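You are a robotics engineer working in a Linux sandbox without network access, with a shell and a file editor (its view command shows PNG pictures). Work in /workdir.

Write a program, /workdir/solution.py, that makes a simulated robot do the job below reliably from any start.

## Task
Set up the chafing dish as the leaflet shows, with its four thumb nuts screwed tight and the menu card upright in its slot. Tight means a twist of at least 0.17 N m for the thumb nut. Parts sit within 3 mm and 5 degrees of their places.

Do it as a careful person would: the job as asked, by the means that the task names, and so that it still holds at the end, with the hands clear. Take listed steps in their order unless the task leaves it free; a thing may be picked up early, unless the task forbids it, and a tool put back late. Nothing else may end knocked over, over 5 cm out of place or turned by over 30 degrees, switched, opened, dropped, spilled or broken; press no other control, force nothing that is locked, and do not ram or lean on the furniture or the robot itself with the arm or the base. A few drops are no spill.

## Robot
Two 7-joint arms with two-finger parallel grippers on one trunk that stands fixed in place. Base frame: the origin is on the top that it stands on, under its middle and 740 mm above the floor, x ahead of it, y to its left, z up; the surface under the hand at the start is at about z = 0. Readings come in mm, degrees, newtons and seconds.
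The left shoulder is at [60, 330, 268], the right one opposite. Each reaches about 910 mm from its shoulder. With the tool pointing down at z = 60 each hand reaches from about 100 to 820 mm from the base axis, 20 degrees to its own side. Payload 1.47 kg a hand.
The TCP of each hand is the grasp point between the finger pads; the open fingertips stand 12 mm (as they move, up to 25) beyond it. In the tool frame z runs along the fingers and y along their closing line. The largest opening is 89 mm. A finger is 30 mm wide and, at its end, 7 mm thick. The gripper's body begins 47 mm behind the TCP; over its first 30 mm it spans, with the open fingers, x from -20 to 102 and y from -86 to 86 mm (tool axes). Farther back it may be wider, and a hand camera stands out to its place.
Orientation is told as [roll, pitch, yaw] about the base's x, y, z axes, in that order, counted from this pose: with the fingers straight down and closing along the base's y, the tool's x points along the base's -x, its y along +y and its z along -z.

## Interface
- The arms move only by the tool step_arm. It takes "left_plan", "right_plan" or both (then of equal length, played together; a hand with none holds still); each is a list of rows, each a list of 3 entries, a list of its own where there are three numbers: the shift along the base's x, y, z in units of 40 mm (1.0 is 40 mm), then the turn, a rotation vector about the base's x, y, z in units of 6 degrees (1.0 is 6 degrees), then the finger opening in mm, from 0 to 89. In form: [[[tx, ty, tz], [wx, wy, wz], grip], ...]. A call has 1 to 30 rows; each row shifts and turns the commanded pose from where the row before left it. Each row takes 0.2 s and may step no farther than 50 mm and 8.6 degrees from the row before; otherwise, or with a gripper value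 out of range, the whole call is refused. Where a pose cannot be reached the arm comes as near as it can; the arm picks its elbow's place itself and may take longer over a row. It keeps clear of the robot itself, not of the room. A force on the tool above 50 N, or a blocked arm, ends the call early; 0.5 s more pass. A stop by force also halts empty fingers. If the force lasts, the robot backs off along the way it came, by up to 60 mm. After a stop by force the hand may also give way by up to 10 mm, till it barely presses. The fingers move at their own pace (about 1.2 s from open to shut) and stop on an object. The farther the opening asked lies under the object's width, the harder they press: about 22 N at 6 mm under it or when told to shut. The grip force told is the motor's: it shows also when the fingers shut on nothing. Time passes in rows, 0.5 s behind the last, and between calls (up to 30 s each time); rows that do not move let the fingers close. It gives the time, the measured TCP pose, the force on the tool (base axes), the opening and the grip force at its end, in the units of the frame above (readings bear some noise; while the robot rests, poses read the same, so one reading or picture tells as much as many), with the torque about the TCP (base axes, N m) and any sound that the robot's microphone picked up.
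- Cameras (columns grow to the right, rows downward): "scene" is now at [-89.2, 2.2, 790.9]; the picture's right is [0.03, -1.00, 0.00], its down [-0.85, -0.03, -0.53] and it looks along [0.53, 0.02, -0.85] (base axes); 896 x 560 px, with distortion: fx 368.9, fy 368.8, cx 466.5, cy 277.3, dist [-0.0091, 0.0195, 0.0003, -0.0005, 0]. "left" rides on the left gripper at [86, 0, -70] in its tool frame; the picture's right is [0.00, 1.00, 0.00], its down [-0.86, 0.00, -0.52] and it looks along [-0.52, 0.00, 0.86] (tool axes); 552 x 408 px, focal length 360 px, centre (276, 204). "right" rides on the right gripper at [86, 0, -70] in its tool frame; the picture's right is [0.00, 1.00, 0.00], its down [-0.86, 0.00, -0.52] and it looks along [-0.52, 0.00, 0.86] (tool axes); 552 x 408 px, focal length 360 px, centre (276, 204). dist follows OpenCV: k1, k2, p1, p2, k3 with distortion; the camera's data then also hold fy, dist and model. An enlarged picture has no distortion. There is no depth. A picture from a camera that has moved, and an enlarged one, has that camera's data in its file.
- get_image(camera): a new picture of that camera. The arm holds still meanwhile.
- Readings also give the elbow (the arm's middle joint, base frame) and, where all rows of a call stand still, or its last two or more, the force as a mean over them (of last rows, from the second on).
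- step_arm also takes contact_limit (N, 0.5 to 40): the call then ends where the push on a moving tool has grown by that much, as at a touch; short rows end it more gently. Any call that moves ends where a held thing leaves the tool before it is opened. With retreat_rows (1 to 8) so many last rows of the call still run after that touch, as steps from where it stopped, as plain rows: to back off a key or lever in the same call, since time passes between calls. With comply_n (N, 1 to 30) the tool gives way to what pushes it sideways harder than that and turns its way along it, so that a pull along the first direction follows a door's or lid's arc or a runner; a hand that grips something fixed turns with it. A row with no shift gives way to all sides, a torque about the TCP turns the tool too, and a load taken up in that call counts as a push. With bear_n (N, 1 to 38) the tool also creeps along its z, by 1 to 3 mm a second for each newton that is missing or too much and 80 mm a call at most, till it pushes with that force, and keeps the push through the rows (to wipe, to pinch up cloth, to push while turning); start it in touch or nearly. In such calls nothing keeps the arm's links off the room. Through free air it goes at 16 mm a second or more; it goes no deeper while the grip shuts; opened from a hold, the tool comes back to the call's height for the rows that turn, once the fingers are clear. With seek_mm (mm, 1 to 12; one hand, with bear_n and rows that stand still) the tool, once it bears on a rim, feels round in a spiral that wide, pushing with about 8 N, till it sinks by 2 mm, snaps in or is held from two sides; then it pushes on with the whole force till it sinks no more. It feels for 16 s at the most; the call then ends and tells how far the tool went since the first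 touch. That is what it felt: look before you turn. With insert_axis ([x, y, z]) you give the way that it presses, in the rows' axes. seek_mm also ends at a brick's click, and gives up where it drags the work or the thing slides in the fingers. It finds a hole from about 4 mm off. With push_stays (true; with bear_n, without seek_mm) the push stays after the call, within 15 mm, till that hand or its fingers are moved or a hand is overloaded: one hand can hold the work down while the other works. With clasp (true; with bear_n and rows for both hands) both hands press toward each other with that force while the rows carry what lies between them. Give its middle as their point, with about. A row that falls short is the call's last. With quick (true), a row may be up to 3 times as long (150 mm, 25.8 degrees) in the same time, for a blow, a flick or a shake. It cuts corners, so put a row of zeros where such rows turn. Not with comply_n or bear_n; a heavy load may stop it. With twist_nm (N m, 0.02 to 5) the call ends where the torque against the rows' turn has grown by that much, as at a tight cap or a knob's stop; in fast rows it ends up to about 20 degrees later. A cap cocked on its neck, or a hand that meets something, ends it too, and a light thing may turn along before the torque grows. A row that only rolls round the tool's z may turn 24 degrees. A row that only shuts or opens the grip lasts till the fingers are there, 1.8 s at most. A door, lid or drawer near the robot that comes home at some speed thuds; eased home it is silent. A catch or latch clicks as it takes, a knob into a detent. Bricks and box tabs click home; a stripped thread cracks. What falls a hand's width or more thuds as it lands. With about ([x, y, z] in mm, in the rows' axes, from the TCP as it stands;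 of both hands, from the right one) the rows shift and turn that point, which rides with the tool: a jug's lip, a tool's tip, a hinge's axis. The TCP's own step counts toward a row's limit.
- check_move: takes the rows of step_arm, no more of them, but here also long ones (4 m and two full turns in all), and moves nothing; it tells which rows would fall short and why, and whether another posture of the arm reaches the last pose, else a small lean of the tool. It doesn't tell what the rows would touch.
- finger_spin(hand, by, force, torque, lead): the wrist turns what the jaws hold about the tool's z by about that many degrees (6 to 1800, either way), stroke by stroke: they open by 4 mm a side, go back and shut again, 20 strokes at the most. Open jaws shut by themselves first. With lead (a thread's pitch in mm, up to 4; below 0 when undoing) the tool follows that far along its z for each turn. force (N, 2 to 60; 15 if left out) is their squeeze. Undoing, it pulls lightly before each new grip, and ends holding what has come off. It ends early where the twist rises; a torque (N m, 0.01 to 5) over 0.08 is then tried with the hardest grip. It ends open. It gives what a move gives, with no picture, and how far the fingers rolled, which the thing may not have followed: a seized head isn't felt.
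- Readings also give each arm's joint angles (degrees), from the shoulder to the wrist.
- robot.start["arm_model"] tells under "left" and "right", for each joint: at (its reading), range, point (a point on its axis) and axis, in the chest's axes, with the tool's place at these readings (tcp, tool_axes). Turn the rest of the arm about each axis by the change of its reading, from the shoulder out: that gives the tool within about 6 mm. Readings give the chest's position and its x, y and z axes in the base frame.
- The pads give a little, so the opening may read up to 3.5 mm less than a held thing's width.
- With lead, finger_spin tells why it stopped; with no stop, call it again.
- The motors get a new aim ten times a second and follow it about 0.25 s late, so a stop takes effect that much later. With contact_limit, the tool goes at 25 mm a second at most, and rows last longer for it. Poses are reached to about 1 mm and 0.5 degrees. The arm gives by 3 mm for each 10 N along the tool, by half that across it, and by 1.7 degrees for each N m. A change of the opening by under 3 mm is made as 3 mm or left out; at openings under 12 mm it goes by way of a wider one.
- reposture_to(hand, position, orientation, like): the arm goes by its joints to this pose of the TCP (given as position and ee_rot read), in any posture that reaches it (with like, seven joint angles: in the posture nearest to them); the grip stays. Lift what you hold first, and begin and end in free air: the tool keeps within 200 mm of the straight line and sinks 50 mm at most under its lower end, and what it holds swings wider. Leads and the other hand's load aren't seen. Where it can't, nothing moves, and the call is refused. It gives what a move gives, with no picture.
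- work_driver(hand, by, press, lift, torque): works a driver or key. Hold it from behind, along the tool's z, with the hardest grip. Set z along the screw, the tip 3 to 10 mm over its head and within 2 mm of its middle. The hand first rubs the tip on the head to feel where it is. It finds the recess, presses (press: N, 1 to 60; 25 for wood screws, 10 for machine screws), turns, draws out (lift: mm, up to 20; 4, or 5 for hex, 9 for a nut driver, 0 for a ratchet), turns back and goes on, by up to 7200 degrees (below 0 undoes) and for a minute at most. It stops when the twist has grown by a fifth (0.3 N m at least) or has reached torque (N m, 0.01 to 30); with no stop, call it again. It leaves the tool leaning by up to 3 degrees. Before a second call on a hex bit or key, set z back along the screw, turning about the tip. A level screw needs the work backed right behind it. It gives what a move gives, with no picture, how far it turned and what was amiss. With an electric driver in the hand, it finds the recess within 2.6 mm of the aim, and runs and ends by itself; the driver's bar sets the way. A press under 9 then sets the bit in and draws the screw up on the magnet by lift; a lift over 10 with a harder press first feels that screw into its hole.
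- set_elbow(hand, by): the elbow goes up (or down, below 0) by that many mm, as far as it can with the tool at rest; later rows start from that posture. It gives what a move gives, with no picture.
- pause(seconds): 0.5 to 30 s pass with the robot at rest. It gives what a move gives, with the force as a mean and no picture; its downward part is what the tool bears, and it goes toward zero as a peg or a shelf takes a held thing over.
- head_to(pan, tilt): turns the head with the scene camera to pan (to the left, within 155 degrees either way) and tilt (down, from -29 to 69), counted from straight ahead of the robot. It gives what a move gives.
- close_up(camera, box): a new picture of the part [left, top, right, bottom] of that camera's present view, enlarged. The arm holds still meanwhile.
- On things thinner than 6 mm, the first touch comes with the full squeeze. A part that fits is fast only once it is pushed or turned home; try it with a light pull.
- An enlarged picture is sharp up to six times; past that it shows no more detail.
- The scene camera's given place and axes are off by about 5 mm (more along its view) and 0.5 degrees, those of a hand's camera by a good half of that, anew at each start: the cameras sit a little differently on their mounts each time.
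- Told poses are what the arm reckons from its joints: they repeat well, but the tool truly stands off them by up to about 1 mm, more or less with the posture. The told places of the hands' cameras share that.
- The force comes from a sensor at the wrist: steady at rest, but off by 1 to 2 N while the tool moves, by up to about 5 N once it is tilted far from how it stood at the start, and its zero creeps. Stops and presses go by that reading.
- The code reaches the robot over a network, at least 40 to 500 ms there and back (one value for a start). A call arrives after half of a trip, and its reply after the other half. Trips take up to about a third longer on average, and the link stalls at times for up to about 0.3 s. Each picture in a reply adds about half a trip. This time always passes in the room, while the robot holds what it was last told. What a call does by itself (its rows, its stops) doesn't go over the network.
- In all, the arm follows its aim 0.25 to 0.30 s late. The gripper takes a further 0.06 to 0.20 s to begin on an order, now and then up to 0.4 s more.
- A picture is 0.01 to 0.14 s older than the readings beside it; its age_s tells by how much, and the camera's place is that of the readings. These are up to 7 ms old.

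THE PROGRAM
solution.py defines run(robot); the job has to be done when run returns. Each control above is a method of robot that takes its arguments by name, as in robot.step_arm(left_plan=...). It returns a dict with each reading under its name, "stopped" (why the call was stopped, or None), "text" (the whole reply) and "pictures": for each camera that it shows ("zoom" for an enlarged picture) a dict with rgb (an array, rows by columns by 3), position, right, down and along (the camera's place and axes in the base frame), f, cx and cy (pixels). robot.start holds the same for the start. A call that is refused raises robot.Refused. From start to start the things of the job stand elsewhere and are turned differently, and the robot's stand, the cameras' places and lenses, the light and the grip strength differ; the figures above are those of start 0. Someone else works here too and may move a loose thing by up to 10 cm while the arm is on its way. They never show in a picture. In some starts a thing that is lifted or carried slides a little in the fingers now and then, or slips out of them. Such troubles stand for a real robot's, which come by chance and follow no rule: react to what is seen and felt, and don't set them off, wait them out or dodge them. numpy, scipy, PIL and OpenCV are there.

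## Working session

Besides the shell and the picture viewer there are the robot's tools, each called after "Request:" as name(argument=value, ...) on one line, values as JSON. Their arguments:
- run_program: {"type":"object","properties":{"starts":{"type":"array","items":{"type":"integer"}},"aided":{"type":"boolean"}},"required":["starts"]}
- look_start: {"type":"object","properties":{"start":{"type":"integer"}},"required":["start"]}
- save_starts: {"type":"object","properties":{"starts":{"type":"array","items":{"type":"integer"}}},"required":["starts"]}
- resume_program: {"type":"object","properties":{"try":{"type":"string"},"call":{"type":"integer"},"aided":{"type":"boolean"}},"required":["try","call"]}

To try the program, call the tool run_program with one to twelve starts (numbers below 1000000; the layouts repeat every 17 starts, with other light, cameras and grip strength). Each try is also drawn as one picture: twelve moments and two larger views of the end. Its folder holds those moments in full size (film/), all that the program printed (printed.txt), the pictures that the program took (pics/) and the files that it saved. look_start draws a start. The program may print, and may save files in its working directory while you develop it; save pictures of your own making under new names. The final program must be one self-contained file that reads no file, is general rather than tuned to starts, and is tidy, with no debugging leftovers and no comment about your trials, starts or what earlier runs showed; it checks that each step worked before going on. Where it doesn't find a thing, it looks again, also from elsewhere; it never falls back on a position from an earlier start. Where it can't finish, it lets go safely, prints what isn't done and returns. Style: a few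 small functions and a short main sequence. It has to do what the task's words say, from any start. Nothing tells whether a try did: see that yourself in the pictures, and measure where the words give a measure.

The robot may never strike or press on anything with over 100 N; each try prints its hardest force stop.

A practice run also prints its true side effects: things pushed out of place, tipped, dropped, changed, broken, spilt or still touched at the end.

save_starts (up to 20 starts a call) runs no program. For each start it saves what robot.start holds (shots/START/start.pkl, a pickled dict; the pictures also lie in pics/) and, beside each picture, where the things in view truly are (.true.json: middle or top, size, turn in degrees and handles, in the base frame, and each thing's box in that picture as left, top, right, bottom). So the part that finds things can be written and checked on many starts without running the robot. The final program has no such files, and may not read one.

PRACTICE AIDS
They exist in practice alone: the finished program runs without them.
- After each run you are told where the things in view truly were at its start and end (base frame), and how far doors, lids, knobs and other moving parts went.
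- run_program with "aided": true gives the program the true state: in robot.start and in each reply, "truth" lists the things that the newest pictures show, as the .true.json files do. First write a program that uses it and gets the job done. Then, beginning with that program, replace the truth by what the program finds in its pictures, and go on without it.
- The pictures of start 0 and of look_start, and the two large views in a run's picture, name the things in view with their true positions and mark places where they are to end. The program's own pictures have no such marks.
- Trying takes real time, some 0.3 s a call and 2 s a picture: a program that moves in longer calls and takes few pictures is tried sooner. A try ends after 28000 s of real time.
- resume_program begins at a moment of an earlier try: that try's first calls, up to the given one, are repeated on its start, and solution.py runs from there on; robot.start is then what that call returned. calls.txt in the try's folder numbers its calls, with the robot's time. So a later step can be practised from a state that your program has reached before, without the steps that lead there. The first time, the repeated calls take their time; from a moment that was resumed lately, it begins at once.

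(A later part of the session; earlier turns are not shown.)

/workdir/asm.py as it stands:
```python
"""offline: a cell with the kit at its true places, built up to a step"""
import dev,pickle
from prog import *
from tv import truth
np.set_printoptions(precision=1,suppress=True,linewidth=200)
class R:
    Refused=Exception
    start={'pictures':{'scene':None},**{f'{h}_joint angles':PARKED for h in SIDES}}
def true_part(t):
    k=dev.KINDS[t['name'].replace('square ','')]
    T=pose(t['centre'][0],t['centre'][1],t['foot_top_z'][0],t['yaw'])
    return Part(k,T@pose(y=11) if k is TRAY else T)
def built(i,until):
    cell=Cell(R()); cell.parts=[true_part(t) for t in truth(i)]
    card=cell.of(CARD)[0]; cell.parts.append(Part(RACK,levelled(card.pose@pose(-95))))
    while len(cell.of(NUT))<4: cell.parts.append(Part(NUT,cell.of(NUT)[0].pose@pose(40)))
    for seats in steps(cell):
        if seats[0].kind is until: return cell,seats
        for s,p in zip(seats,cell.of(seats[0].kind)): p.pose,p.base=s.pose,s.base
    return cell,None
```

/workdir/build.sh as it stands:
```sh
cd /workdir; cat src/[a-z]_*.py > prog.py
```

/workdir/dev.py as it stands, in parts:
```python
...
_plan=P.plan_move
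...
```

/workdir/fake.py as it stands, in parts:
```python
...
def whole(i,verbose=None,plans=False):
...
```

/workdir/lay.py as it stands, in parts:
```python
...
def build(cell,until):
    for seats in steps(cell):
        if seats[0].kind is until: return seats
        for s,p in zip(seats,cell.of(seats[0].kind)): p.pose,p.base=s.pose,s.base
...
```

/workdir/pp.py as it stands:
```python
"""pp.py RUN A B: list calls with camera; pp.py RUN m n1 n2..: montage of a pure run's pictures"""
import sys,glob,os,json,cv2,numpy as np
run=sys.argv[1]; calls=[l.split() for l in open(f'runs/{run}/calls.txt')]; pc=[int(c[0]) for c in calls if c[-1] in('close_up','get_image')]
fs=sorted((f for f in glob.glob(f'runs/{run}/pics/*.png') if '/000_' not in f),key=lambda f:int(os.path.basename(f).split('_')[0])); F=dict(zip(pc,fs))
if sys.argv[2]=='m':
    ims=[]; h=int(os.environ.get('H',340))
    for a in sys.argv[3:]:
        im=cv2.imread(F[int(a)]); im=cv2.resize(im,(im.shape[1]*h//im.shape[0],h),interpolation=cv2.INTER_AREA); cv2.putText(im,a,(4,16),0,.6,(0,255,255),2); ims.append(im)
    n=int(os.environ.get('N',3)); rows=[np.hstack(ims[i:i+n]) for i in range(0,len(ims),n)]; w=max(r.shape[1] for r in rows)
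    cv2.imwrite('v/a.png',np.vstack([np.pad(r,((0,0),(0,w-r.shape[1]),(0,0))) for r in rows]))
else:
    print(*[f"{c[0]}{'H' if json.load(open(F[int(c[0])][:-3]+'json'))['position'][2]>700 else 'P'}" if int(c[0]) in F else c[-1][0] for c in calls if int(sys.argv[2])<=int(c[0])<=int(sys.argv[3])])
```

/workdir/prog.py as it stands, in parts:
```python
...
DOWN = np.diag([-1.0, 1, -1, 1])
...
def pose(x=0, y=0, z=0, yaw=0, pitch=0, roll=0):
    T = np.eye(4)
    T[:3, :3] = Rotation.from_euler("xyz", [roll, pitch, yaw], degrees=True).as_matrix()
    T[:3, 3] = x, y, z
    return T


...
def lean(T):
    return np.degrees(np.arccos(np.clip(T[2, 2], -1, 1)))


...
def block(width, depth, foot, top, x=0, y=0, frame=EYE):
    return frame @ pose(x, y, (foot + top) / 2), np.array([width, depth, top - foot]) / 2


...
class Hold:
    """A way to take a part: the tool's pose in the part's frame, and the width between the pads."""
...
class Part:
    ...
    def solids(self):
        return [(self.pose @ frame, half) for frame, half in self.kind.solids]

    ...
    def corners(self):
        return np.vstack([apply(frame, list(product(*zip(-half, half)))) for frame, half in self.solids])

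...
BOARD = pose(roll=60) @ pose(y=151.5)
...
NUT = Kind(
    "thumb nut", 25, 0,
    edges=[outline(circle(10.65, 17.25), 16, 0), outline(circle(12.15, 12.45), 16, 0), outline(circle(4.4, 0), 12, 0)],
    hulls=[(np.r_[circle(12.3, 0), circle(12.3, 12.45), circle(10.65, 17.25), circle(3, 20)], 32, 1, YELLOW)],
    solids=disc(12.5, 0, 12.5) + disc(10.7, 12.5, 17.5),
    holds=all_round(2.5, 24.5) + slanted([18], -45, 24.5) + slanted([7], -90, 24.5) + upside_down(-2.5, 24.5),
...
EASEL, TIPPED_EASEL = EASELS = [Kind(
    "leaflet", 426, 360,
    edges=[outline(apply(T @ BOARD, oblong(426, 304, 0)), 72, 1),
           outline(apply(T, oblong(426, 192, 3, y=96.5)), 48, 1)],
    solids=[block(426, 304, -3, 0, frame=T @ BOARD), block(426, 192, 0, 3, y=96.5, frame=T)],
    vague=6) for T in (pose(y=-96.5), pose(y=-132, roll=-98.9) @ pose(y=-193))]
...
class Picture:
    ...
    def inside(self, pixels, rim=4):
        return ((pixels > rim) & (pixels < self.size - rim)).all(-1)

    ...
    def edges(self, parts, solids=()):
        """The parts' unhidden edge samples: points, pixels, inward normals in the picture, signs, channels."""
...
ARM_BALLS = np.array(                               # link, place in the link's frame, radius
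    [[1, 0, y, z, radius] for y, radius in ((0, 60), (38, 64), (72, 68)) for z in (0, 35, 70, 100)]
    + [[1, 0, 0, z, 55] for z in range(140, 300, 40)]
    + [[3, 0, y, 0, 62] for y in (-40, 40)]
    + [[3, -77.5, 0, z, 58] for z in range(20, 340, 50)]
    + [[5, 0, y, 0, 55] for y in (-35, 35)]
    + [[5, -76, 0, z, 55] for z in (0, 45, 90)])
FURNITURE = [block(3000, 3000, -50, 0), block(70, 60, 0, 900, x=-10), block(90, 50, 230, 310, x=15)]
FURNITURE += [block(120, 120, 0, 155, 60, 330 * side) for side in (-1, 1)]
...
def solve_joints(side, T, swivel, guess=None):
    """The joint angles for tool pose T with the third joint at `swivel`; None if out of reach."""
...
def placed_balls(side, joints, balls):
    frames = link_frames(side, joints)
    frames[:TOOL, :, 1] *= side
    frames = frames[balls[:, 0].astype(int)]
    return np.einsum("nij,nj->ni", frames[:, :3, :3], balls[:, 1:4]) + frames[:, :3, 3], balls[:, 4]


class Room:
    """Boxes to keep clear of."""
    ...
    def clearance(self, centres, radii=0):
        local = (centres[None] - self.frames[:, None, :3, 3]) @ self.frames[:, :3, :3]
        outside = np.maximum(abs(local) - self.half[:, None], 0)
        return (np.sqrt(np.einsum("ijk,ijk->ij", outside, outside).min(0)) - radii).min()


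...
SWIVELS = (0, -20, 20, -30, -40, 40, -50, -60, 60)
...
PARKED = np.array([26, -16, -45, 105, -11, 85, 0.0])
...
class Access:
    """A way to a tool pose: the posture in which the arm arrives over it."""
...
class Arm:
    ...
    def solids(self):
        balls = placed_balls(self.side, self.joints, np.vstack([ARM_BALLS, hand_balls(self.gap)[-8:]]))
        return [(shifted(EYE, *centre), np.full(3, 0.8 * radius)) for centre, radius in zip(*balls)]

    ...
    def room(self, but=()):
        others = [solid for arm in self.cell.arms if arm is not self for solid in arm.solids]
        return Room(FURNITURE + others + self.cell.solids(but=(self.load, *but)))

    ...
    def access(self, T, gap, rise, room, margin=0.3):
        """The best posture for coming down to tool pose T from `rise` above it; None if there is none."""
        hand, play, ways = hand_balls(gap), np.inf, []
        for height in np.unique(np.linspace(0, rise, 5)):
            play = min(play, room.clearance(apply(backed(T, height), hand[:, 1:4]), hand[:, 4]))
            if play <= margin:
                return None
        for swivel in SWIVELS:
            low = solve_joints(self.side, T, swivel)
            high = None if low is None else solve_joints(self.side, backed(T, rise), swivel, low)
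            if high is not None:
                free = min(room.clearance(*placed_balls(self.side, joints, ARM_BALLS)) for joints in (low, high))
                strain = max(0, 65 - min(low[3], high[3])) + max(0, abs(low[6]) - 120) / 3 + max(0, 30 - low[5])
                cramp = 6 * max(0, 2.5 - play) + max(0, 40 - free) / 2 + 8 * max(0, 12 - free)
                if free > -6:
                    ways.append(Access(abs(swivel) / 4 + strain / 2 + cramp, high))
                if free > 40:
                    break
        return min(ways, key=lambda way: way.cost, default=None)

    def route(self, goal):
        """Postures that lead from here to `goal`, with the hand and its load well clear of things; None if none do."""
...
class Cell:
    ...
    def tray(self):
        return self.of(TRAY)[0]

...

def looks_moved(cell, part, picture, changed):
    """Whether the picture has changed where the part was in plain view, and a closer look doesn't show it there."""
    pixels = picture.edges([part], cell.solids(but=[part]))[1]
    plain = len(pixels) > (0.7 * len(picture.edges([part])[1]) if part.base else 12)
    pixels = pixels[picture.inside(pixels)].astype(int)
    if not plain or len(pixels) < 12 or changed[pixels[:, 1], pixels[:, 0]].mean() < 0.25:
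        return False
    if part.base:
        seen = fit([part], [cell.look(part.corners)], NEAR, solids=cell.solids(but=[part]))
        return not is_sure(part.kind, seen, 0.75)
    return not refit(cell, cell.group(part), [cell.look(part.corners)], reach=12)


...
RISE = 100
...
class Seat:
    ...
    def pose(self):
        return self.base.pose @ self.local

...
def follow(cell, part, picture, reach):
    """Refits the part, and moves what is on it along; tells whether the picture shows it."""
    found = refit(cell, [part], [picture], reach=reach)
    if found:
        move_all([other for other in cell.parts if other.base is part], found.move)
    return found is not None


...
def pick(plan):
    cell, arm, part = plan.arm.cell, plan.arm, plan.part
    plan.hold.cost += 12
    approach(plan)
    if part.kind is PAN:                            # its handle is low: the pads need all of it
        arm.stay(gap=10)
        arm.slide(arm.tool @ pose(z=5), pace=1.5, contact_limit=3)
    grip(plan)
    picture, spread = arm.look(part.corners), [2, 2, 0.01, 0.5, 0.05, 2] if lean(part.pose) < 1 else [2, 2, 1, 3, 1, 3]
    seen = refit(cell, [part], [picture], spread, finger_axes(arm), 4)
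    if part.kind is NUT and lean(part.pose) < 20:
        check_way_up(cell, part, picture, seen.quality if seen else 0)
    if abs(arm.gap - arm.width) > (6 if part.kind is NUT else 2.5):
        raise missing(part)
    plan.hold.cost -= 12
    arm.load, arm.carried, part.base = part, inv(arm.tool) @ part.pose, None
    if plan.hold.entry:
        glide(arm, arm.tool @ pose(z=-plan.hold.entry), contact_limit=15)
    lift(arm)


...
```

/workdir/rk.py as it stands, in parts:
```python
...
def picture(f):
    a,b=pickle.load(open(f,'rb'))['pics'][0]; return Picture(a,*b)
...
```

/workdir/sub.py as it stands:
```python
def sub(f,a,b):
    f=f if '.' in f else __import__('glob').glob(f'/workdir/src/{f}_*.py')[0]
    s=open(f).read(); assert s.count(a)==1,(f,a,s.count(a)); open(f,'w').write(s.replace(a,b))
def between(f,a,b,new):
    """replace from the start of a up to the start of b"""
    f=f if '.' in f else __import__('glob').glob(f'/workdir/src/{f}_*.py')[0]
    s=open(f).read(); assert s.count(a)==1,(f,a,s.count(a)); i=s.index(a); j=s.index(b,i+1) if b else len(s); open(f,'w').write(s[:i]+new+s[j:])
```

```bash
cd /workdir && export OMP_NUM_THREADS=1 && python pp.py 047_start249 440 613; cat runs/047_start258/printed.txt
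```

```text
r 441P 442P s 444P 445P s s f s s f s s f s s s 458P 459P r s 462H r s 465P s 467P s s 470P s r s r s 476H 477H r 479P r 481P r r 484P r s 487H r r 490P r r 493P r 495P r s 498H r s 501P s 503P s s s r s 509H 510H r r 513P r r 516P r 518P r s 521H r s 524P s 526P r r s 530H 531H r r 534P r r 537P r 539P r s 542H r s 545P s 547P r r s 551H 552H r r 555P r r 558P r 560P r s 563H r s 566P s 568P r r s 572H 573H r r 576P r r 579P r 581P r s 584H r s 587P s 589P r r s 593H 594H r r 597P r r 600P r 602P r s 605H r s 608P s 610P r r s
Trying again: the right arm has no free path
```

View /workdir/runs/047_start249/film.png

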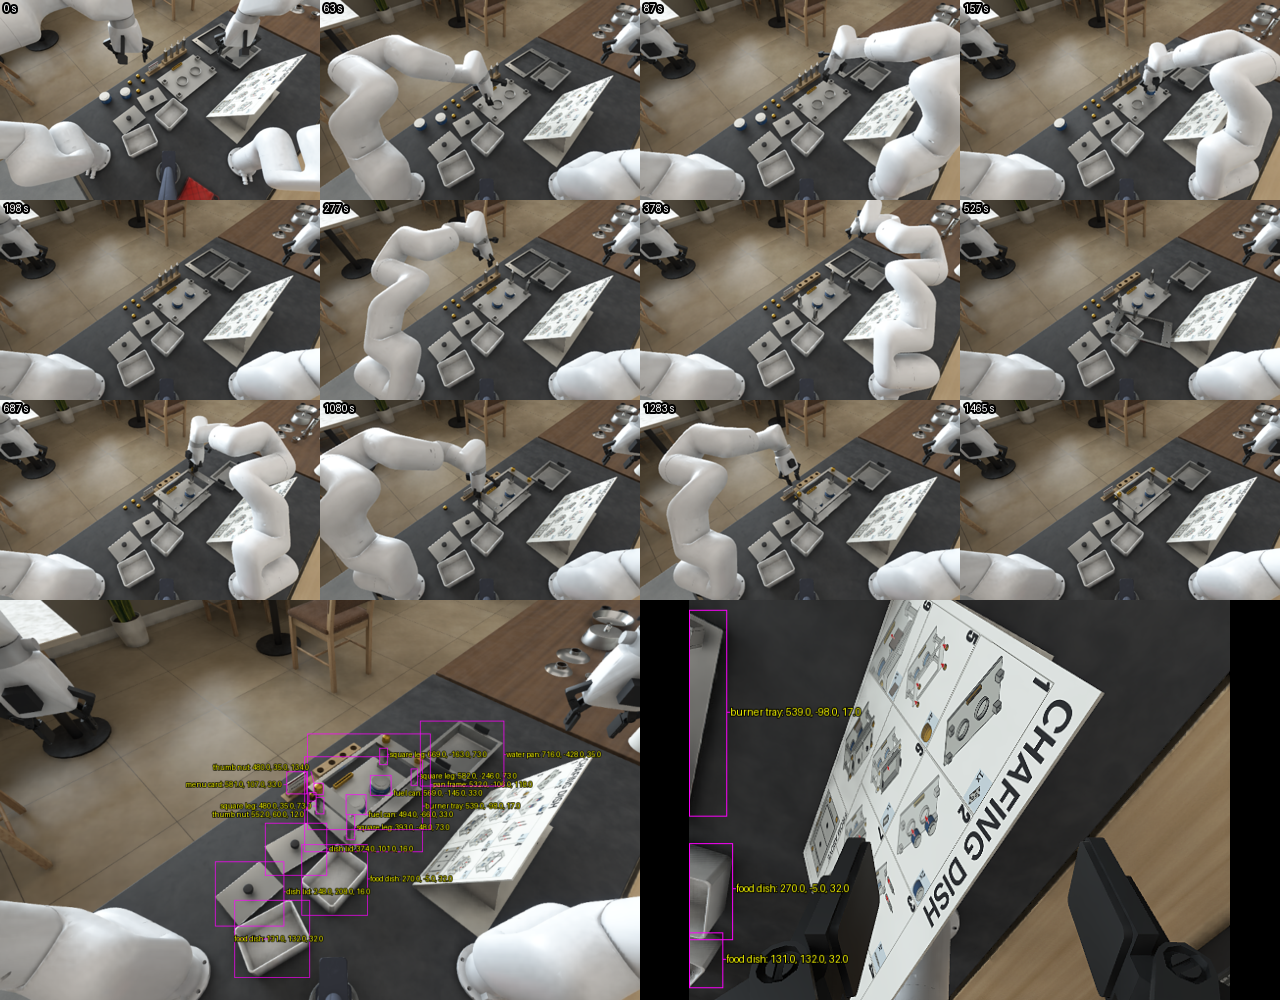

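```bash
cd /workdir && export OMP_NUM_THREADS=1 && N=4 H=250 python pp.py 047_start249 m 487 490 493 495 501 503 513 516 518 524 526 547
```

```text
(no output)
```

View /workdir/v/a.png

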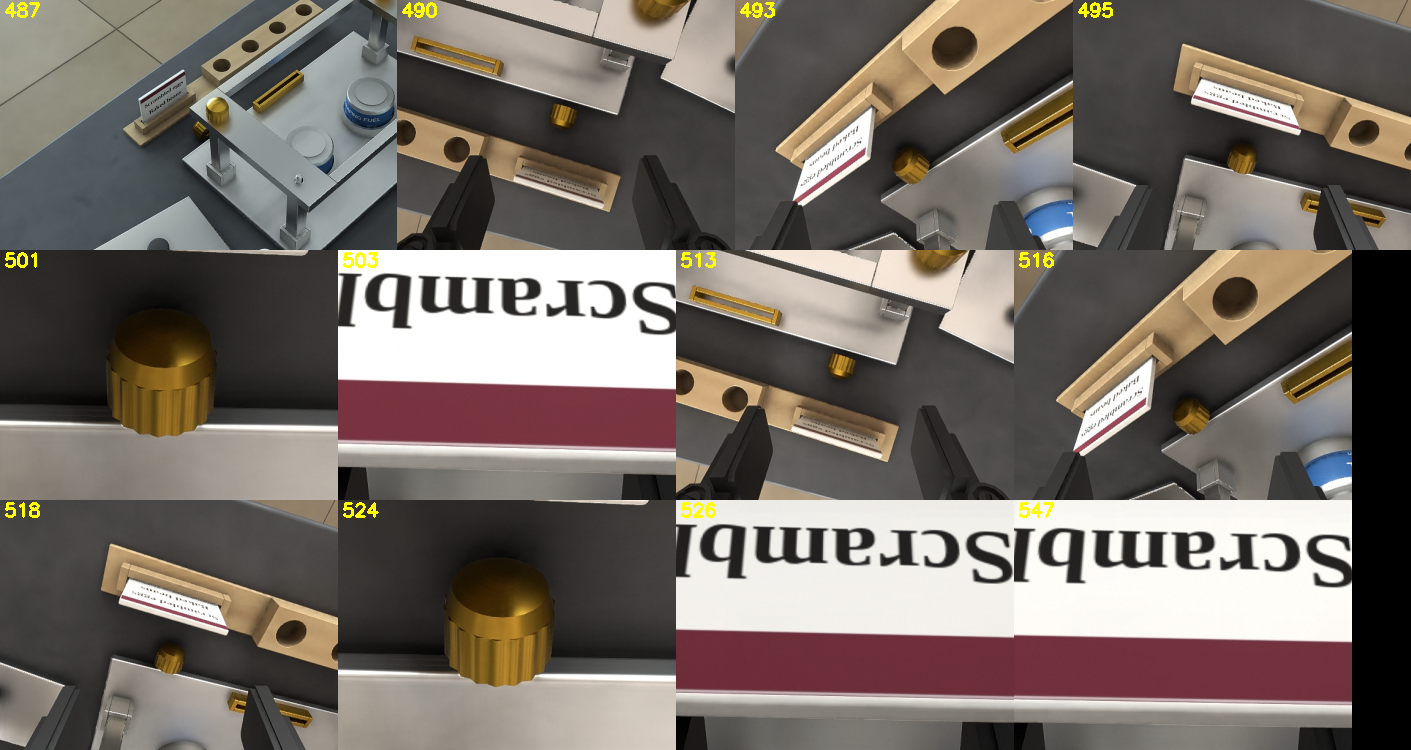

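```bash
cd /workdir && export OMP_NUM_THREADS=1 && sed -n '/^class Picture/,/^def share_shown/p' src/c_vision.py | head -120; sed -n '/^def blocked/,/^def /p' src/*.py | head -20
```

```text
class Picture:
    """An undistorted picture, as a grey and a yellowness channel, with its camera."""

    def __init__(self, data, mount=EYE, fingers=()):
        self.told = from_axes(data["right"], data["down"], data["along"], data["position"])
        self.pose = self.told @ mount
        self.f, self.centre = data["f"], np.array([data["cx"], data["cy"]])
        self.fingers = list(fingers)
        rgb = data["rgb"].astype("f")
        smooth = cv2.GaussianBlur(rgb, (0, 0), 1)
        warm, blue = smooth[..., :2].mean(2), smooth[..., 2]
        self.channels = np.array([rgb.mean(2), (warm - blue) / (warm + blue + 12)])
        self.size = np.array(rgb.shape[1::-1])

    def project(self, points):
        local = (points - self.pose[:3, 3]) @ self.pose[:3, :3]
        return local[..., :2] / np.maximum(local[..., 2:], 1) * self.f + self.centre

    def scale(self, points):
        """Pixels to the mm at these points."""
        return self.f / np.maximum((points - self.pose[:3, 3]) @ self.pose[:3, 2], 1)

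    def sightline(self, pixel, levels):
        """The points at these levels that show at the pixel."""
        ray = self.pose[:3, :3] @ np.r_[(pixel - self.centre) / self.f, 1]
        return self.pose[:3, 3] + np.outer((levels - self.pose[2, 3]) / ray[2], ray)

    def inside(self, pixels, rim=4):
        return ((pixels > rim) & (pixels < self.size - rim)).all(-1)

    def values(self, channel, points):
        pixels = (self.project(points) - 0.5).astype("f")[None]
        return cv2.remap(self.channels[channel], pixels, None, cv2.INTER_LINEAR, borderMode=cv2.BORDER_REPLICATE)[0]

    def tint(self, part):
        """The yellowness of the picture where the part's middle is."""
        return np.median(self.values(YELLOW, (part.corners + 2 * part.corners.mean(0)) / 3))

    def faces(self, points, normals, share, solids):
        """Which points of a surface are in view and turned to the camera by at least this cosine."""
        views = self.pose[:3, 3] - points
        turned = (views * normals).sum(1) > share * norm(views, axis=1) * norm(normals, axis=1)
        return turned & ~blocked(points, self.pose[:3, 3], self.fingers + solids)

    def edges(self, parts, solids=()):
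        """The parts' unhidden edge samples: points, pixels, inward normals in the picture, signs, channels."""
        eye, samples = self.pose[:3, 3], []
        for part in parts:
            T, rows = part.pose, np.vstack(part.kind.edges or [np.zeros((0, 8))])
            rows = [rows[~blocked(apply(T, rows[:, :3]), eye, part.solids)]]
            for corners, count, sign, channel in part.kind.hulls:
                order = cv2.convexHull(self.project(apply(T, corners)).astype("f"), clockwise=True, returnPoints=False)
                rows.append(outline(corners[order.ravel()], count, sign, channel))
            rows = np.vstack(rows)
            rows[:, :3], rows[:, 3:6] = apply(T, rows[:, :3]), rows[:, 3:6] @ T[:3, :3].T
            rows[:, 6] *= np.where((T[2, 3] > 6) & (rows[:, 7] == GREY), 0.25, 1)
            others = [solid for other in parts if other is not part for solid in other.solids]
            samples.append(rows[~blocked(rows[:, :3], eye, self.fingers + list(solids) + others)])
        rows = np.vstack(samples)
        pixels = self.project(rows[:, :3])
        along = self.project(rows[:, :3] + rows[:, 3:6]) - pixels
        normals = along[:, ::-1] * [1, -1] / (norm(along, axis=1)[:, None] + 1e-9)
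        return rows[:, :3], pixels, normals, rows[:, 6], rows[:, 7].astype(int)

    def match(self, parts, reach, solids):
        """For each edge sample in view: how far (mm) along its normal the picture shows an edge, if at all."""
        sample = self.edges(parts, solids)
        points, pixels, normals, signs, channels = [a[self.inside(sample[1])] for a in sample]
        if not len(points):
            return points, normals, np.zeros(0), np.zeros(0, bool)
        scale = self.scale(points)
        span = np.clip(reach * scale, 2, 45)[:, None]
        steps = np.arange(-int(span.max() + 3), int(span.max() + 3) + 0.1, 0.5)
        sideways = normals[:, ::-1] * [-1, 1]
        profile = np.zeros((len(points), len(steps)))
        for aside, channel in product((-3, -1.5, 0, 1.5, 3), set(channels)):
            grid = (pixels + aside * sideways - 0.5)[:, None] + steps[:, None] * normals[:, None]
            values = cv2.remap(self.channels[channel], grid.astype("f"), None, cv2.INTER_LINEAR,
                               borderMode=cv2.BORDER_REPLICATE)
            profile += values * (channels == channel)[:, None] / 5
        slope = 2 * gaussian_filter1d(profile, 1.6, axis=1, order=1)
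        slope = slope * signs[:, None] + abs(slope) * (1 - abs(signs[:, None]))
        strength = slope / np.where(channels[:, None] == GREY, 0.03 * (profile + 25), 0.008)
        peak = (slope >= np.roll(slope, 1, 1)) & (slope >= np.roll(slope, -1, 1)) & (abs(steps) <= span)
        merit = peak * (strength > 1) * np.sqrt(np.maximum(slope, 0)) * np.exp(-(steps / span) ** 2)
        i, k = np.arange(len(points)), merit.argmax(1).clip(1, len(steps) - 2)
        before, at, after = slope[i, k - 1], slope[i, k], slope[i, k + 1]
        offset = steps[k] + 0.25 * (before - after) / np.minimum(before - 2 * at + after, -1e-9)
        return points, normals, offset / scale, merit[i, k] > 0

    def direction_maps(self, slack, ignored=()):
        """Edge strength within `slack` pixels, for each channel: 16 directions, then 16 of either sign."""
        maps = []
        for image, floor in ((np.log(self.channels[GREY] + 15), 0.035), (self.channels[YELLOW], 0.02)):
            gy, gx = np.gradient(cv2.GaussianBlur(image, (0, 0), max(0.8, slack / 3)))
            size = np.hypot(gx, gy) + 1e-9
            weight = size ** 2 / (size ** 2 + (floor / max(1, slack / 3)) ** 2)
            kernel = np.ones((2 * round(slack) + 1,) * 2, "u1")
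            signed = []
            for a in np.arange(16) * np.pi / 8:
                facing = ((gx * float(np.cos(a)) + gy * float(np.sin(a))) / size - 0.7).clip(0) / 0.3
                near = cv2.dilate((255 * facing * weight).astype("u1"), kernel)
                signed.append(cv2.blur(near, kernel.shape))
            maps += signed + [np.maximum(signed[k], signed[k - 8]) for k in range(16)]
        blind = np.pad(np.zeros(self.size[::-1] - 2, "u1"), 1, constant_values=1)
        for corners in ignored:
            cv2.fillConvexPoly(blind, cv2.convexHull(self.project(corners).astype("i4")), 1)
        return np.where(blind, np.uint8(60), maps)


@dataclass
class Fit:
    move: np.ndarray
    quality: float                                  # the share of the edge samples in view that the pictures show
    count: int
    mount: np.ndarray


def share_shown(hits, ways):
def blocked(points, eye, solids):
    """Which points are hidden from the eye by these boxes."""
    if not solids:
        return np.zeros(len(points), bool)
    frames, half = np.array([s[0] for s in solids]), np.array([s[1] for s in solids])[..., None] - 0.6
    back = frames[:, :3, :3].transpose(0, 2, 1)
    start, ray = back @ (points.T - frames[:, :3, 3:]), back @ (eye - points).T + 1e-9
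    a, b = (-half - start) / ray, (half - start) / ray
    enter, leave = np.minimum(a, b).max(1), np.maximum(a, b).min(1)
    return ((enter < leave) & (enter > 0) & (enter < 1)).any(0)


class Picture:
    """An undistorted picture, as a grey and a yellowness channel, with its camera."""

    def __init__(self, data, mount=EYE, fingers=()):
        self.told = from_axes(data["right"], data["down"], data["along"], data["position"])
        self.pose = self.told @ mount
        self.f, self.centre = data["f"], np.array([data["cx"], data["cy"]])
        self.fingers = list(fingers)
```

```bash
cd /workdir && export OMP_NUM_THREADS=1 && cat > e2.py <<'E'
from sub import *
sub('f','''def looks_moved(cell''','''def in_plain_view(cell, part, picture):
    """Whether other things hide but little of the part in the picture."""
    return len(picture.edges([part], cell.solids(but=[part]))[1]) > 0.7 * len(picture.edges([part])[1])


def looks_moved(cell''')
sub('f','''    plain = len(pixels) > (0.7 * len(picture.edges([part])[1]) if part.base else 12)
    pixels = pixels[picture.inside(pixels)].astype(int)
    if not plain or len(pixels) < 12 or changed''','''    pixels = pixels[picture.inside(pixels)].astype(int)
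    hidden = len(pixels) < 12 or part.base and not in_plain_view(cell, part, picture)
    if hidden or changed''')
sub('g','''    """Refits the part, and moves what is on it along; tells whether the picture shows it."""''','''    """Refits the part, and moves what is on it along; tells whether it is there, as a hidden nut is taken to be."""''')
sub('g','''    return found is not None
''','''    return found is not None or part.kind is NUT and not in_plain_view(cell, part, picture)
''')
sub('g','if part.kind is NUT and lean(part.pose) < 20:','if part.kind is NUT and lean(part.pose) < 20 and in_plain_view(cell, part, picture):')
sub('e','''                if free > -6:
                    ways.append(Access(abs(swivel) / 4 + strain / 2 + cramp, high))
                if free > 40:
                    break
        return min(ways, key=lambda way: way.cost, default=None)
''','''                if free > -6 and self.can_swing(high, room):
                    ways.append(Access(abs(swivel) / 4 + strain / 2 + cramp, high))
                    if free > 40:
                        break
        return min(ways, key=lambda way: way.cost, default=None)

    def can_swing(self, goal, room):
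        """Whether the shoulder, which no detour lifts, has room to turn from here to the posture."""
        return all(room.clearance(*placed_balls(self.side, joints, SHOULDER_BALLS)) > -8
                   for joints in np.linspace(self.joints, goal, 5)[1:-1])
''')
sub('d','''FURNITURE = [block(3000''','''SHOULDER_BALLS = ARM_BALLS[:12:4]
FURNITURE = [block(3000''')
E
PYTHONPATH=. python e2.py && sh build.sh && awk 'length>120' prog.py; cat > t9.py <<'E'
import lay,dev,fake,sys
from prog import *
_load=lay.load
def load(i):
    cell=_load(i); cell.tray.pose=pose(518,110,0,88); lay.build(cell,NUT)
    cell.parts=[p for p in cell.parts if p.kind not in EASELS]+[Part(EASEL,pose(*map(float,sys.argv[1:3]),0,98.3))]
    cell.state['left_joint angles']=PARKED; cell.state['right_joint angles']=PARKED
    return cell
lay.load=load; fake.P.set_tray=lambda cell:None
print(fake.whole(1,None,True))
E
(python t9.py 144 2 & python t9.py 148 -4; wait)
```

```text
1: 0
   nut (99, '') calls0 101s ['thumb nut left 42 (0.0 0.0 27.4|0.0 0.0 120.0)', 'thumb nut left 42 (0.0 0.0 27.4|0.0 0.0 135.0)', 'thumb nut left 42 (0.0 0.0 27.4|0.0 0.0 150.0)', 'thumb nut left 42 (0.0 0.0 27.4|0.0 0.0 180.0)', 'thumb nut left 43 (0.0 0.0 27.4|0.0 0.0 105.0)', 'thumb nut left 43 (0.0 0.0 27.4|0.0 0.0 90.0)']
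1: 0
   nut (99, '') calls0 115s ["FAILED the thumb nut doesn't get into its place", 'no thumb nut can be brought to its place']
```

```bash
cd /workdir && export OMP_NUM_THREADS=1 && cat > t10.py <<'E'
from prog import *
e=Part(EASEL,pose(144,2,0,98.3)); room=Room(e.solids); print(e.corners.round())
print([(j,round(room.clearance(*placed_balls(-1,np.r_[j,PARKED[1:]],SHOULDER_BALLS)))) for j in range(-60,90,10)])
T=pose(761,310,27,120)@DOWN
for s in SWIVELS:
    q=solve_joints(-1,T,s)
    if q is not None:
        c,r=placed_balls(-1,q,ARM_BALLS); cl=[room.clearance(c[i:i+1],r[i]) for i in range(len(c))]; print(s,q.round(),round(min(cl)),ARM_BALLS[np.argmin(cl)])
E
python t10.py; python - <<'E'
import cv2,glob
fs=sorted(glob.glob('/workdir/runs/047_start256/film/*')); print(fs)
import numpy as np
ims=[cv2.imread(f) for f in fs]; print([i.shape for i in ims])
cv2.imwrite('/workdir/v/a.png',np.hstack([ims[10],ims[11]]))
E
```

```text
[[ 268. -195.   -2.]
 [ 270. -195.   -0.]
 [ 118. -217.  261.]
 [ 120. -217.  263.]
 [ 206.  226.   -2.]
 [ 209.  227.   -0.]
 [  56.  204.  261.]
 [  59.  205.  263.]
 [ 270. -195.    0.]
 [ 270. -195.    3.]
 [  80. -223.    0.]
 [  80. -223.    3.]
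 [ 208.  227.    0.]
 [ 208.  227.    3.]
 [  18.  199.    0.]
 [  18.  199.    3.]]
[(-60, 37), (-50, 25), (-40, 13), (-30, 3), (-20, -6), (-10, -12), (0, -15), (10, -12), (20, -6), (30, 3), (40, 14), (50, 27), (60, 39), (70, 52), (80, 60)]
0 [  2.  62.   0.  54.   0.  64. -58.] -15 [ 1.  0. 72.  0. 68.]
-20 [ 11.  64. -20.  53.  20.  65. -66.] -12 [ 1.  0. 72. 35. 68.]
20 [ -8.  64.  20.  53. -20.  65. -51.] -13 [ 1.  0. 72.  0. 68.]
-30 [ 16.  66. -30.  53.  30.  67. -70.] -15 [ 1.  0. 72. 35. 68.]
-40 [ 20.  69. -40.  52.  40.  70. -73.] -18 [ 1.  0. 72. 35. 68.]
40 [-16.  69.  40.  52. -40.  70. -44.] -8 [ 1.  0. 72.  0. 68.]
-50 [ 23.  72. -50.  51.  50.  73. -76.] -19 [ 1.  0. 72. 35. 68.]
-60 [ 26.  76. -60.  51.  60.  77. -78.] -20 [ 1.  0. 72. 35. 68.]
60 [-22.  76.  60.  51. -60.  77. -39.] -4 [ 1.  0. 72.  0. 68.]
['/workdir/runs/047_start256/film/00_0s.png', '/workdir/runs/047_start256/film/01_26s.png', '/workdir/runs/047_start256/film/02_74s.png', '/workdir/runs/047_start256/film/03_98s.png', '/workdir/runs/047_start256/film/04_153s.png', '/workdir/runs/047_start256/film/05_194s.png', '/workdir/runs/047_start256/film/06_252s.png', '/workdir/runs/047_start256/film/07_313s.png', '/workdir/runs/047_start256/film/08_387s.png', '/workdir/runs/047_start256/film/09_485s.png', '/workdir/runs/047_start256/film/10_601s.png', '/workdir/runs/047_start256/film/11_709s.png']
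[(400, 640, 3), (400, 640, 3), (400, 640, 3), (400, 640, 3), (400, 640, 3), (400, 640, 3), (400, 640, 3), (400, 640, 3), (400, 640, 3), (400, 640, 3), (400, 640, 3), (400, 640, 3)]
```

View /workdir/v/a.png

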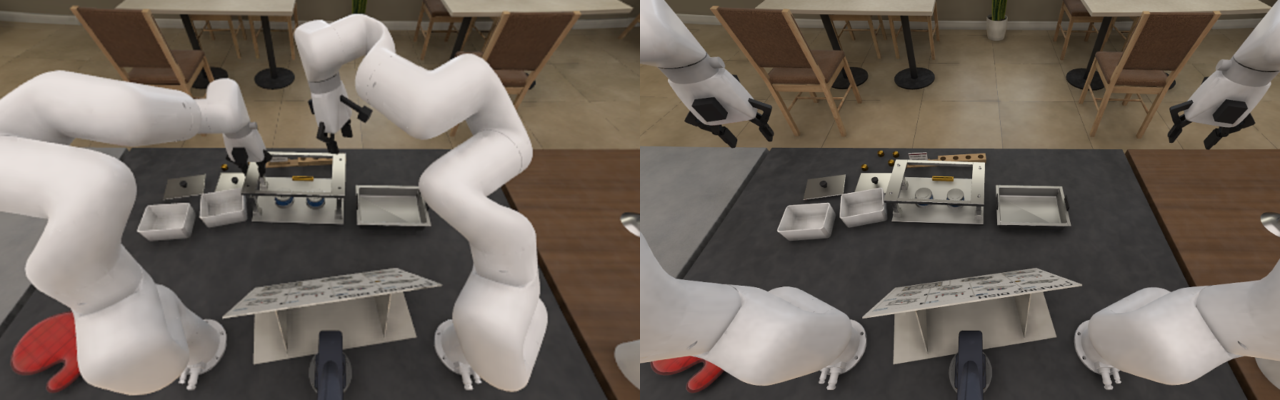

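```bash
cd /workdir; grep -n "BOARD =" -B3 -A2 src/b_parts.py; sed -n 1,60p src/b_parts.py; sed -n '/^def from_above/,/^@dataclass/p' src/b_parts.py | head -90
```

```text
197-
198-SOCKETS = [(137 * a, 60 * b) for a, b in CORNERS]
199-SLOT = pose(0, -102, 12)
200:BOARD = pose(roll=60) @ pose(y=151.5)
201-FLANGE = outline(oblong(236, 166, 46), 140, 1)
202-KNURL = np.vstack([edge_rows(circle(12.4, z), circle(0, 1), 0, GREY) for z in (2.5, 5, 7.5, 10)]
# ---------------------------------------------------------------- the kit

GREY, YELLOW = 0, 1


def edge_rows(points, tangents, sign, channel):
    """Edge samples; sign tells whether the inside is higher (1) or lower (-1) in the channel, or either (0)."""
    tangents = tangents / norm(tangents, axis=1)[:, None]
    return np.c_[points, tangents, np.full(len(points), sign), np.full(len(points), channel)]


def outline(corners, count, sign, channel=GREY):
    """Samples spread evenly round a polygon that runs anticlockwise as the camera sees it."""
    sides = np.roll(corners, -1, 0) - corners
    lengths = norm(sides, axis=1)
    along = (np.arange(count) + 0.5) / count * lengths.sum()
    i = np.searchsorted(lengths.cumsum(), along)
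    part = 1 - (lengths.cumsum()[i] - along) / lengths[i]
    return edge_rows(corners[i] + part[:, None] * sides[i], sides[i], sign, channel)


def oblong(width, depth, z, x=0, y=0):
    return np.array([[x + a * width / 2, y + b * depth / 2, z] for a, b in ((-1, -1), (1, -1), (1, 1), (-1, 1))])


def slim_outline(width, depth, z, sign, channel=GREY, y=0):
    """Samples round a slim oblong, with enough of them on its ends."""
    return outline(oblong(2 * depth, depth, z, y=y), 24, sign, channel) * np.r_[width / depth / 2, np.ones(7)]


def circle(radius, z, x=0, y=0):
    a = np.radians(np.arange(0, 360, 10))
    return np.c_[x + radius * np.cos(a), y + radius * np.sin(a), np.full(len(a), z)]


def rounded(width, depth, z, radius):
    ring = circle(radius, z)
    return ring + np.sign(ring.round(6)) * [width / 2 - radius, depth / 2 - radius, 0]


def block(width, depth, foot, top, x=0, y=0, frame=EYE):
    return frame @ pose(x, y, (foot + top) / 2), np.array([width, depth, top - foot]) / 2


def disc(radius, foot, top, x=0):
    return [block(1.9 * radius, 1.1 * radius, foot, top, frame=pose(x, yaw=yaw)) for yaw in (0, 60, 120)]


def walls(width, depth, thick, foot, top, x=0, y=0):
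    return ([block(thick, depth, foot, top, x + s * (width - thick) / 2, y) for s in (-1, 1)]
            + [block(width, thick, foot, top, x, y + s * (depth - thick) / 2) for s in (-1, 1)])


@dataclass(eq=False)
class Hold:
    """A way to take a part: the tool's pose in the part's frame, and the width between the pads."""
    grasp: np.ndarray
    width: float
    cost: float
    berth: float = 14                               # the fingers come down open by this much more
def from_above(x, y, low, yaw, width, cost=0):
    """Holds at several tilts, in which the fingers reach down to the level `low`."""
    return [hold_at(pose(x, y, low + pad_reach(tilt), yaw, tilt), width, cost + 0.8 * abs(tilt))
            for tilt in range(-48, 49, 12)]


def all_round(low, width, step=15, cost=0):
    return [hold for yaw in range(0, 360, step) for hold in from_above(0, 0, low, yaw, width, cost)]


def both_ways(x, y, low, yaw, width, cost=0):
    return [hold for s, flip in product((-1, 1), (0, 180))
            for hold in from_above(s * x, s * y, low, yaw + flip, width, cost)]


def slanted(levels, tilt, width):
    """Holds that keep the fingers off the table when the part lies on its +x side."""
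    return [hold_at(pose(min(0, width / 2 - 1 - pad_reach(tilt)), 0, z, 0, tilt + more) @ pose(yaw=flip), width,
                    45 + 4 * i + abs(more) / 2)
            for i, z in enumerate(levels) for more in (0, -8, 8) for flip in (0, 180)]


def varied(holds, move=EYE, cost=0, berth=14):
    return [Hold(move @ hold.grasp, hold.width, hold.cost + cost, berth) for hold in holds]


def tight(holds, move=EYE, cost=0):
    """The holds, and at a higher cost the same with the fingers barely open."""
    return varied(holds, move, cost) + varied(holds, move, cost + 25, 8)


def lying(width, levels, length=None):
    """Holds for taking a part that lies on its +x side out of a tight place: across it, or by its ends."""
    low = max(1.5, width / 2 - 10)
    holds = both_ways(0, 0, low, 0, width)[:18] + (both_ways(0, 0, low, 90, length)[:18] if length else [])
    return [hold for z in levels for hold in tight(holds, pose(width / 2, 0, z, pitch=-90), 100 + abs(z - levels[0]))]


def upside_down(level, width):
    """Holds for laying a round part that stands on its head on its side."""
    return [hold for yaw in range(0, 360, 30) for hold in varied(slanted([level], -135, width), pose(yaw=yaw))]


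def scooping(nut):
    """Holds for taking a nut, however it lies, out of a tight place; the flatter ones reach in under the frame."""
    floor = inv(nut.pose) @ pose(*nut.middle[:2], max(0, nut.corners[:, 2].min()))
    return [replace(hold_at(floor @ pose(yaw=yaw) @ pose(off, 0, 3 + pad_reach(tilt), 0, tilt), 22,
                            100 + 0.8 * abs(tilt) + 4 * abs(off)), entry=abs(tilt))
            for yaw, tilt, off in product(range(0, 360, 15), range(-48, 73, 12), (0, -7, 7))]


SOCKETS = [(137 * a, 60 * b) for a, b in CORNERS]
SLOT = pose(0, -102, 12)
BOARD = pose(roll=60) @ pose(y=151.5)
FLANGE = outline(oblong(236, 166, 46), 140, 1)
KNURL = np.vstack([edge_rows(circle(12.4, z), circle(0, 1), 0, GREY) for z in (2.5, 5, 7.5, 10)]
                  + [outline(circle(radius, 0), 24, 0) for radius in (2.8, 3.5, 4.2)])
CAN_UPENDED = pose(z=39.5, roll=180)

TRAY = Kind(
    "burner tray", 310, 360,
    edges=[outline(oblong(310, 202, 12, y=-11), 144, 1), slim_outline(80, 12.8, 24, 1, YELLOW, -102)]
    + [outline(oblong(16.6, 16.6, 34, x, y), 8, -1) for x, y in SOCKETS]
    + [outline(circle(30.5, 24, x), 12, -1) for x in (-55, 55)],
    solids=[block(310, 202, 0, 12, y=-11)] + walls(80, 12.8, 4, 12, 24, y=-102)
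    + [wall for x, y in SOCKETS for wall in walls(24.6, 24.6, 4, 12, 34, x, y)],
    drags=both_ways(0, 0, 14, 90, 56), twins=[pose(y=-22, yaw=180)])
CAN = Kind(
    "fuel can", 58, 0,
    edges=[outline(circle(27.75, 39.8), 36, 0), outline(circle(29.4, 4.5), 32, -1, YELLOW),
           outline(circle(29.4, 35), 32, 1, YELLOW)],
    solids=disc(29, 0, 40),
    holds=all_round(17, 58) + slanted([21], -90, 58) + lying(58, [21], 42) + upside_down(4, 58)
    + tight(all_round(17, 58, 30), pose(z=42, roll=180), 100),
    topples=100)
LEG = Kind(
    "leg", 60, 90,
    edges=[outline(oblong(15.7, 15.7, 100), 20, 0)],
    hulls=[(np.r_[oblong(15.8, 15.8, 0), oblong(15.8, 15.8, 100)], 40, 0, GREY),
           (np.r_[circle(3.1, 104), circle(3.1, 120.2), circle(2.1, 121.2)], 12, 0, GREY)],
    solids=[block(16, 16, 0, 100), block(6, 6, 100, 121)],
    holds=all_round(64, 16, 90) + all_round(79, 16, 90, 6) + slanted([80, 95, 62], -45, 16)
    + slanted([50, 25, 75], -90, 16) + lying(16, [50, 30, 70, 10, 90]),
    twins=[pose(yaw=30), pose(yaw=60), pose(z=100, roll=180)], topples=120)
FRAME = Kind(
    "pan frame", 306, 180,
    edges=[outline(oblong(306, 178, 12), 160, 1), outline(oblong(223, 153, 12), 120, -1)]
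    + [outline(circle(3.9, 12, x, y), 8, -1) for x, y in SOCKETS],
    solids=[block(41.5, 178, 0, 12, x=s * 132.25) for s in (-1, 1)]
    + [block(223, 12.5, 0, 12, y=s * 82.75) for s in (-1, 1)],
```

View /workdir/runs/047_start253/film.png

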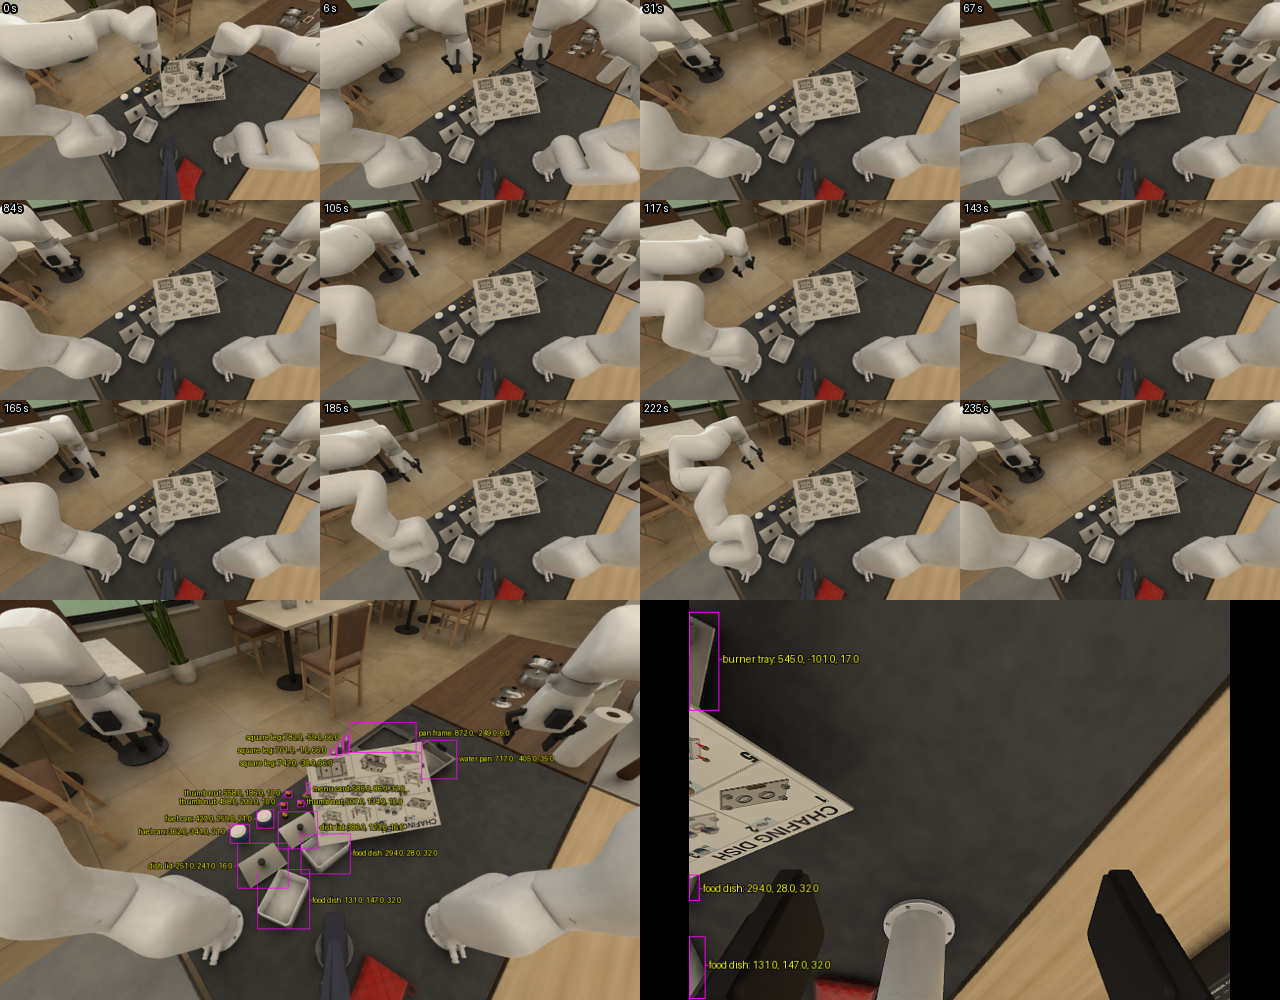

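```bash
cd /workdir && export OMP_NUM_THREADS=1 && sed -n '/^class Hold/,/^def from_above/p' src/b_parts.py; cat > t10.py <<'E'
import lay,dev
from prog import *
cell=lay.load(1); cell.tray.pose=pose(518,110,0,88); lay.build(cell,NUT)
e=Part(EASEL,pose(144,2,0,98.3)); cell.parts=[p for p in cell.parts if p.kind not in EASELS]+[e]
cell.state['left_joint angles']=PARKED; cell.state['right_joint angles']=PARKED
B=pose(y=-96.5)@BOARD
for x,a,flip in product((-170,-90,0,90,170),(-60,-30,0,30,60),(0,180)):
    g=B@pose(x,135,-1.5)@pose(yaw=a)@pose(roll=90)@pose(yaw=flip)
    plan=dev._plan(cell,[e],pose(215,0,0,80),RISE,[Hold(g,3,0,30)],False)
    if plan: print(x,a,flip,plan.arm.name,round(plan.cost),plan.joints.round(),plan.arm.route(plan.joints) is not None)
E
python t10.py
```

```text
class Hold:
    """A way to take a part: the tool's pose in the part's frame, and the width between the pads."""
    grasp: np.ndarray
    width: float
    cost: float
    berth: float = 14                               # the fingers come down open by this much more
    entry: float = 0                                # the hand goes in and out by this much along its fingers

    @property
    def outside(self):
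        return self.grasp @ pose(z=-self.entry)


@dataclass(eq=False)
class Kind:
    name: str
    size: float
    period: int                                     # it looks the same after this turn; 0 if round
    edges: list
    solids: list
    hulls: list = field(default_factory=list)       # convex bodies seen by their silhouettes
    holds: list = field(default_factory=list)
    drags: list = field(default_factory=list)       # holds for sliding it along
    twins: list = field(default_factory=list)       # poses in which it looks nearly the same
    topples: int = 40                               # the most that it may lean after a fall
    droop: float = 0                                # how far its free end may sag in the fingers
    vague: float = 1                                # its true edges may lie this far from the ones given
    tint: float = -1                                # the least yellowness of its middle

    @property
    def box(self):
        """The middle and the half sizes of a box round it."""
        corners = Part(self, EYE).corners
        return (corners.min(0) + corners.max(0)) / 2, np.ptp(corners, axis=0) / 2

    @property
    def span(self):
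        return 2 * norm(self.box[1])


@dataclass(eq=False)
class Part:
    kind: Kind
    pose: np.ndarray
    base: "Part" = None                             # the part that it sits in or on
    lost: bool = False
    nudges: int = 0

    @property
    def root(self):
        return self.base.root if self.base else self

    @property
    def solids(self):
        return [(self.pose @ frame, half) for frame, half in self.kind.solids]

    @property
    def corners(self):
        return np.vstack([apply(frame, list(product(*zip(-half, half)))) for frame, half in self.solids])

    @property
    def middle(self):
        return apply(self.pose, self.kind.box[0])

    def moved(self, move):
        return Part(self.kind, move @ self.pose)


def turns_of(kind):
    """The turns about its upright axis after which a part looks the same."""
    return range(0, 360, kind.period or 15)


def nearest_like(kind, T, near):
    """Of the poses in which a part looks as it does at T, the one that is turned least from `near`."""
    return min((T @ pose(yaw=yaw) for yaw in turns_of(kind)), key=lambda like: norm(turn_between(like, near)))


def fingertip(gap):
    """How far the fingertips stand beyond the TCP at this opening."""
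    return np.sqrt(55 ** 2 - (gap / 2 - 9) ** 2) - 30


def pad_reach(tilt):
    """How far a tilted pad reaches under its middle."""
    return 15 * (abs(np.cos(np.radians(tilt))) + abs(np.sin(np.radians(tilt))))


def hold_at(pads, width, cost):
    return Hold(pads @ DOWN @ pose(z=15 - fingertip(width)), width, cost)


def from_above(x, y, low, yaw, width, cost=0):
-170 0 0 right 8 [134. -62.   0. 146. -26. 113.  29.] True
-170 0 180 right 21 [ 134.  -62.    0.  146.  -26.  113. -151.] True
170 0 180 left 9 [132. -44.   0. 137. -20. 110.  47.] True
```

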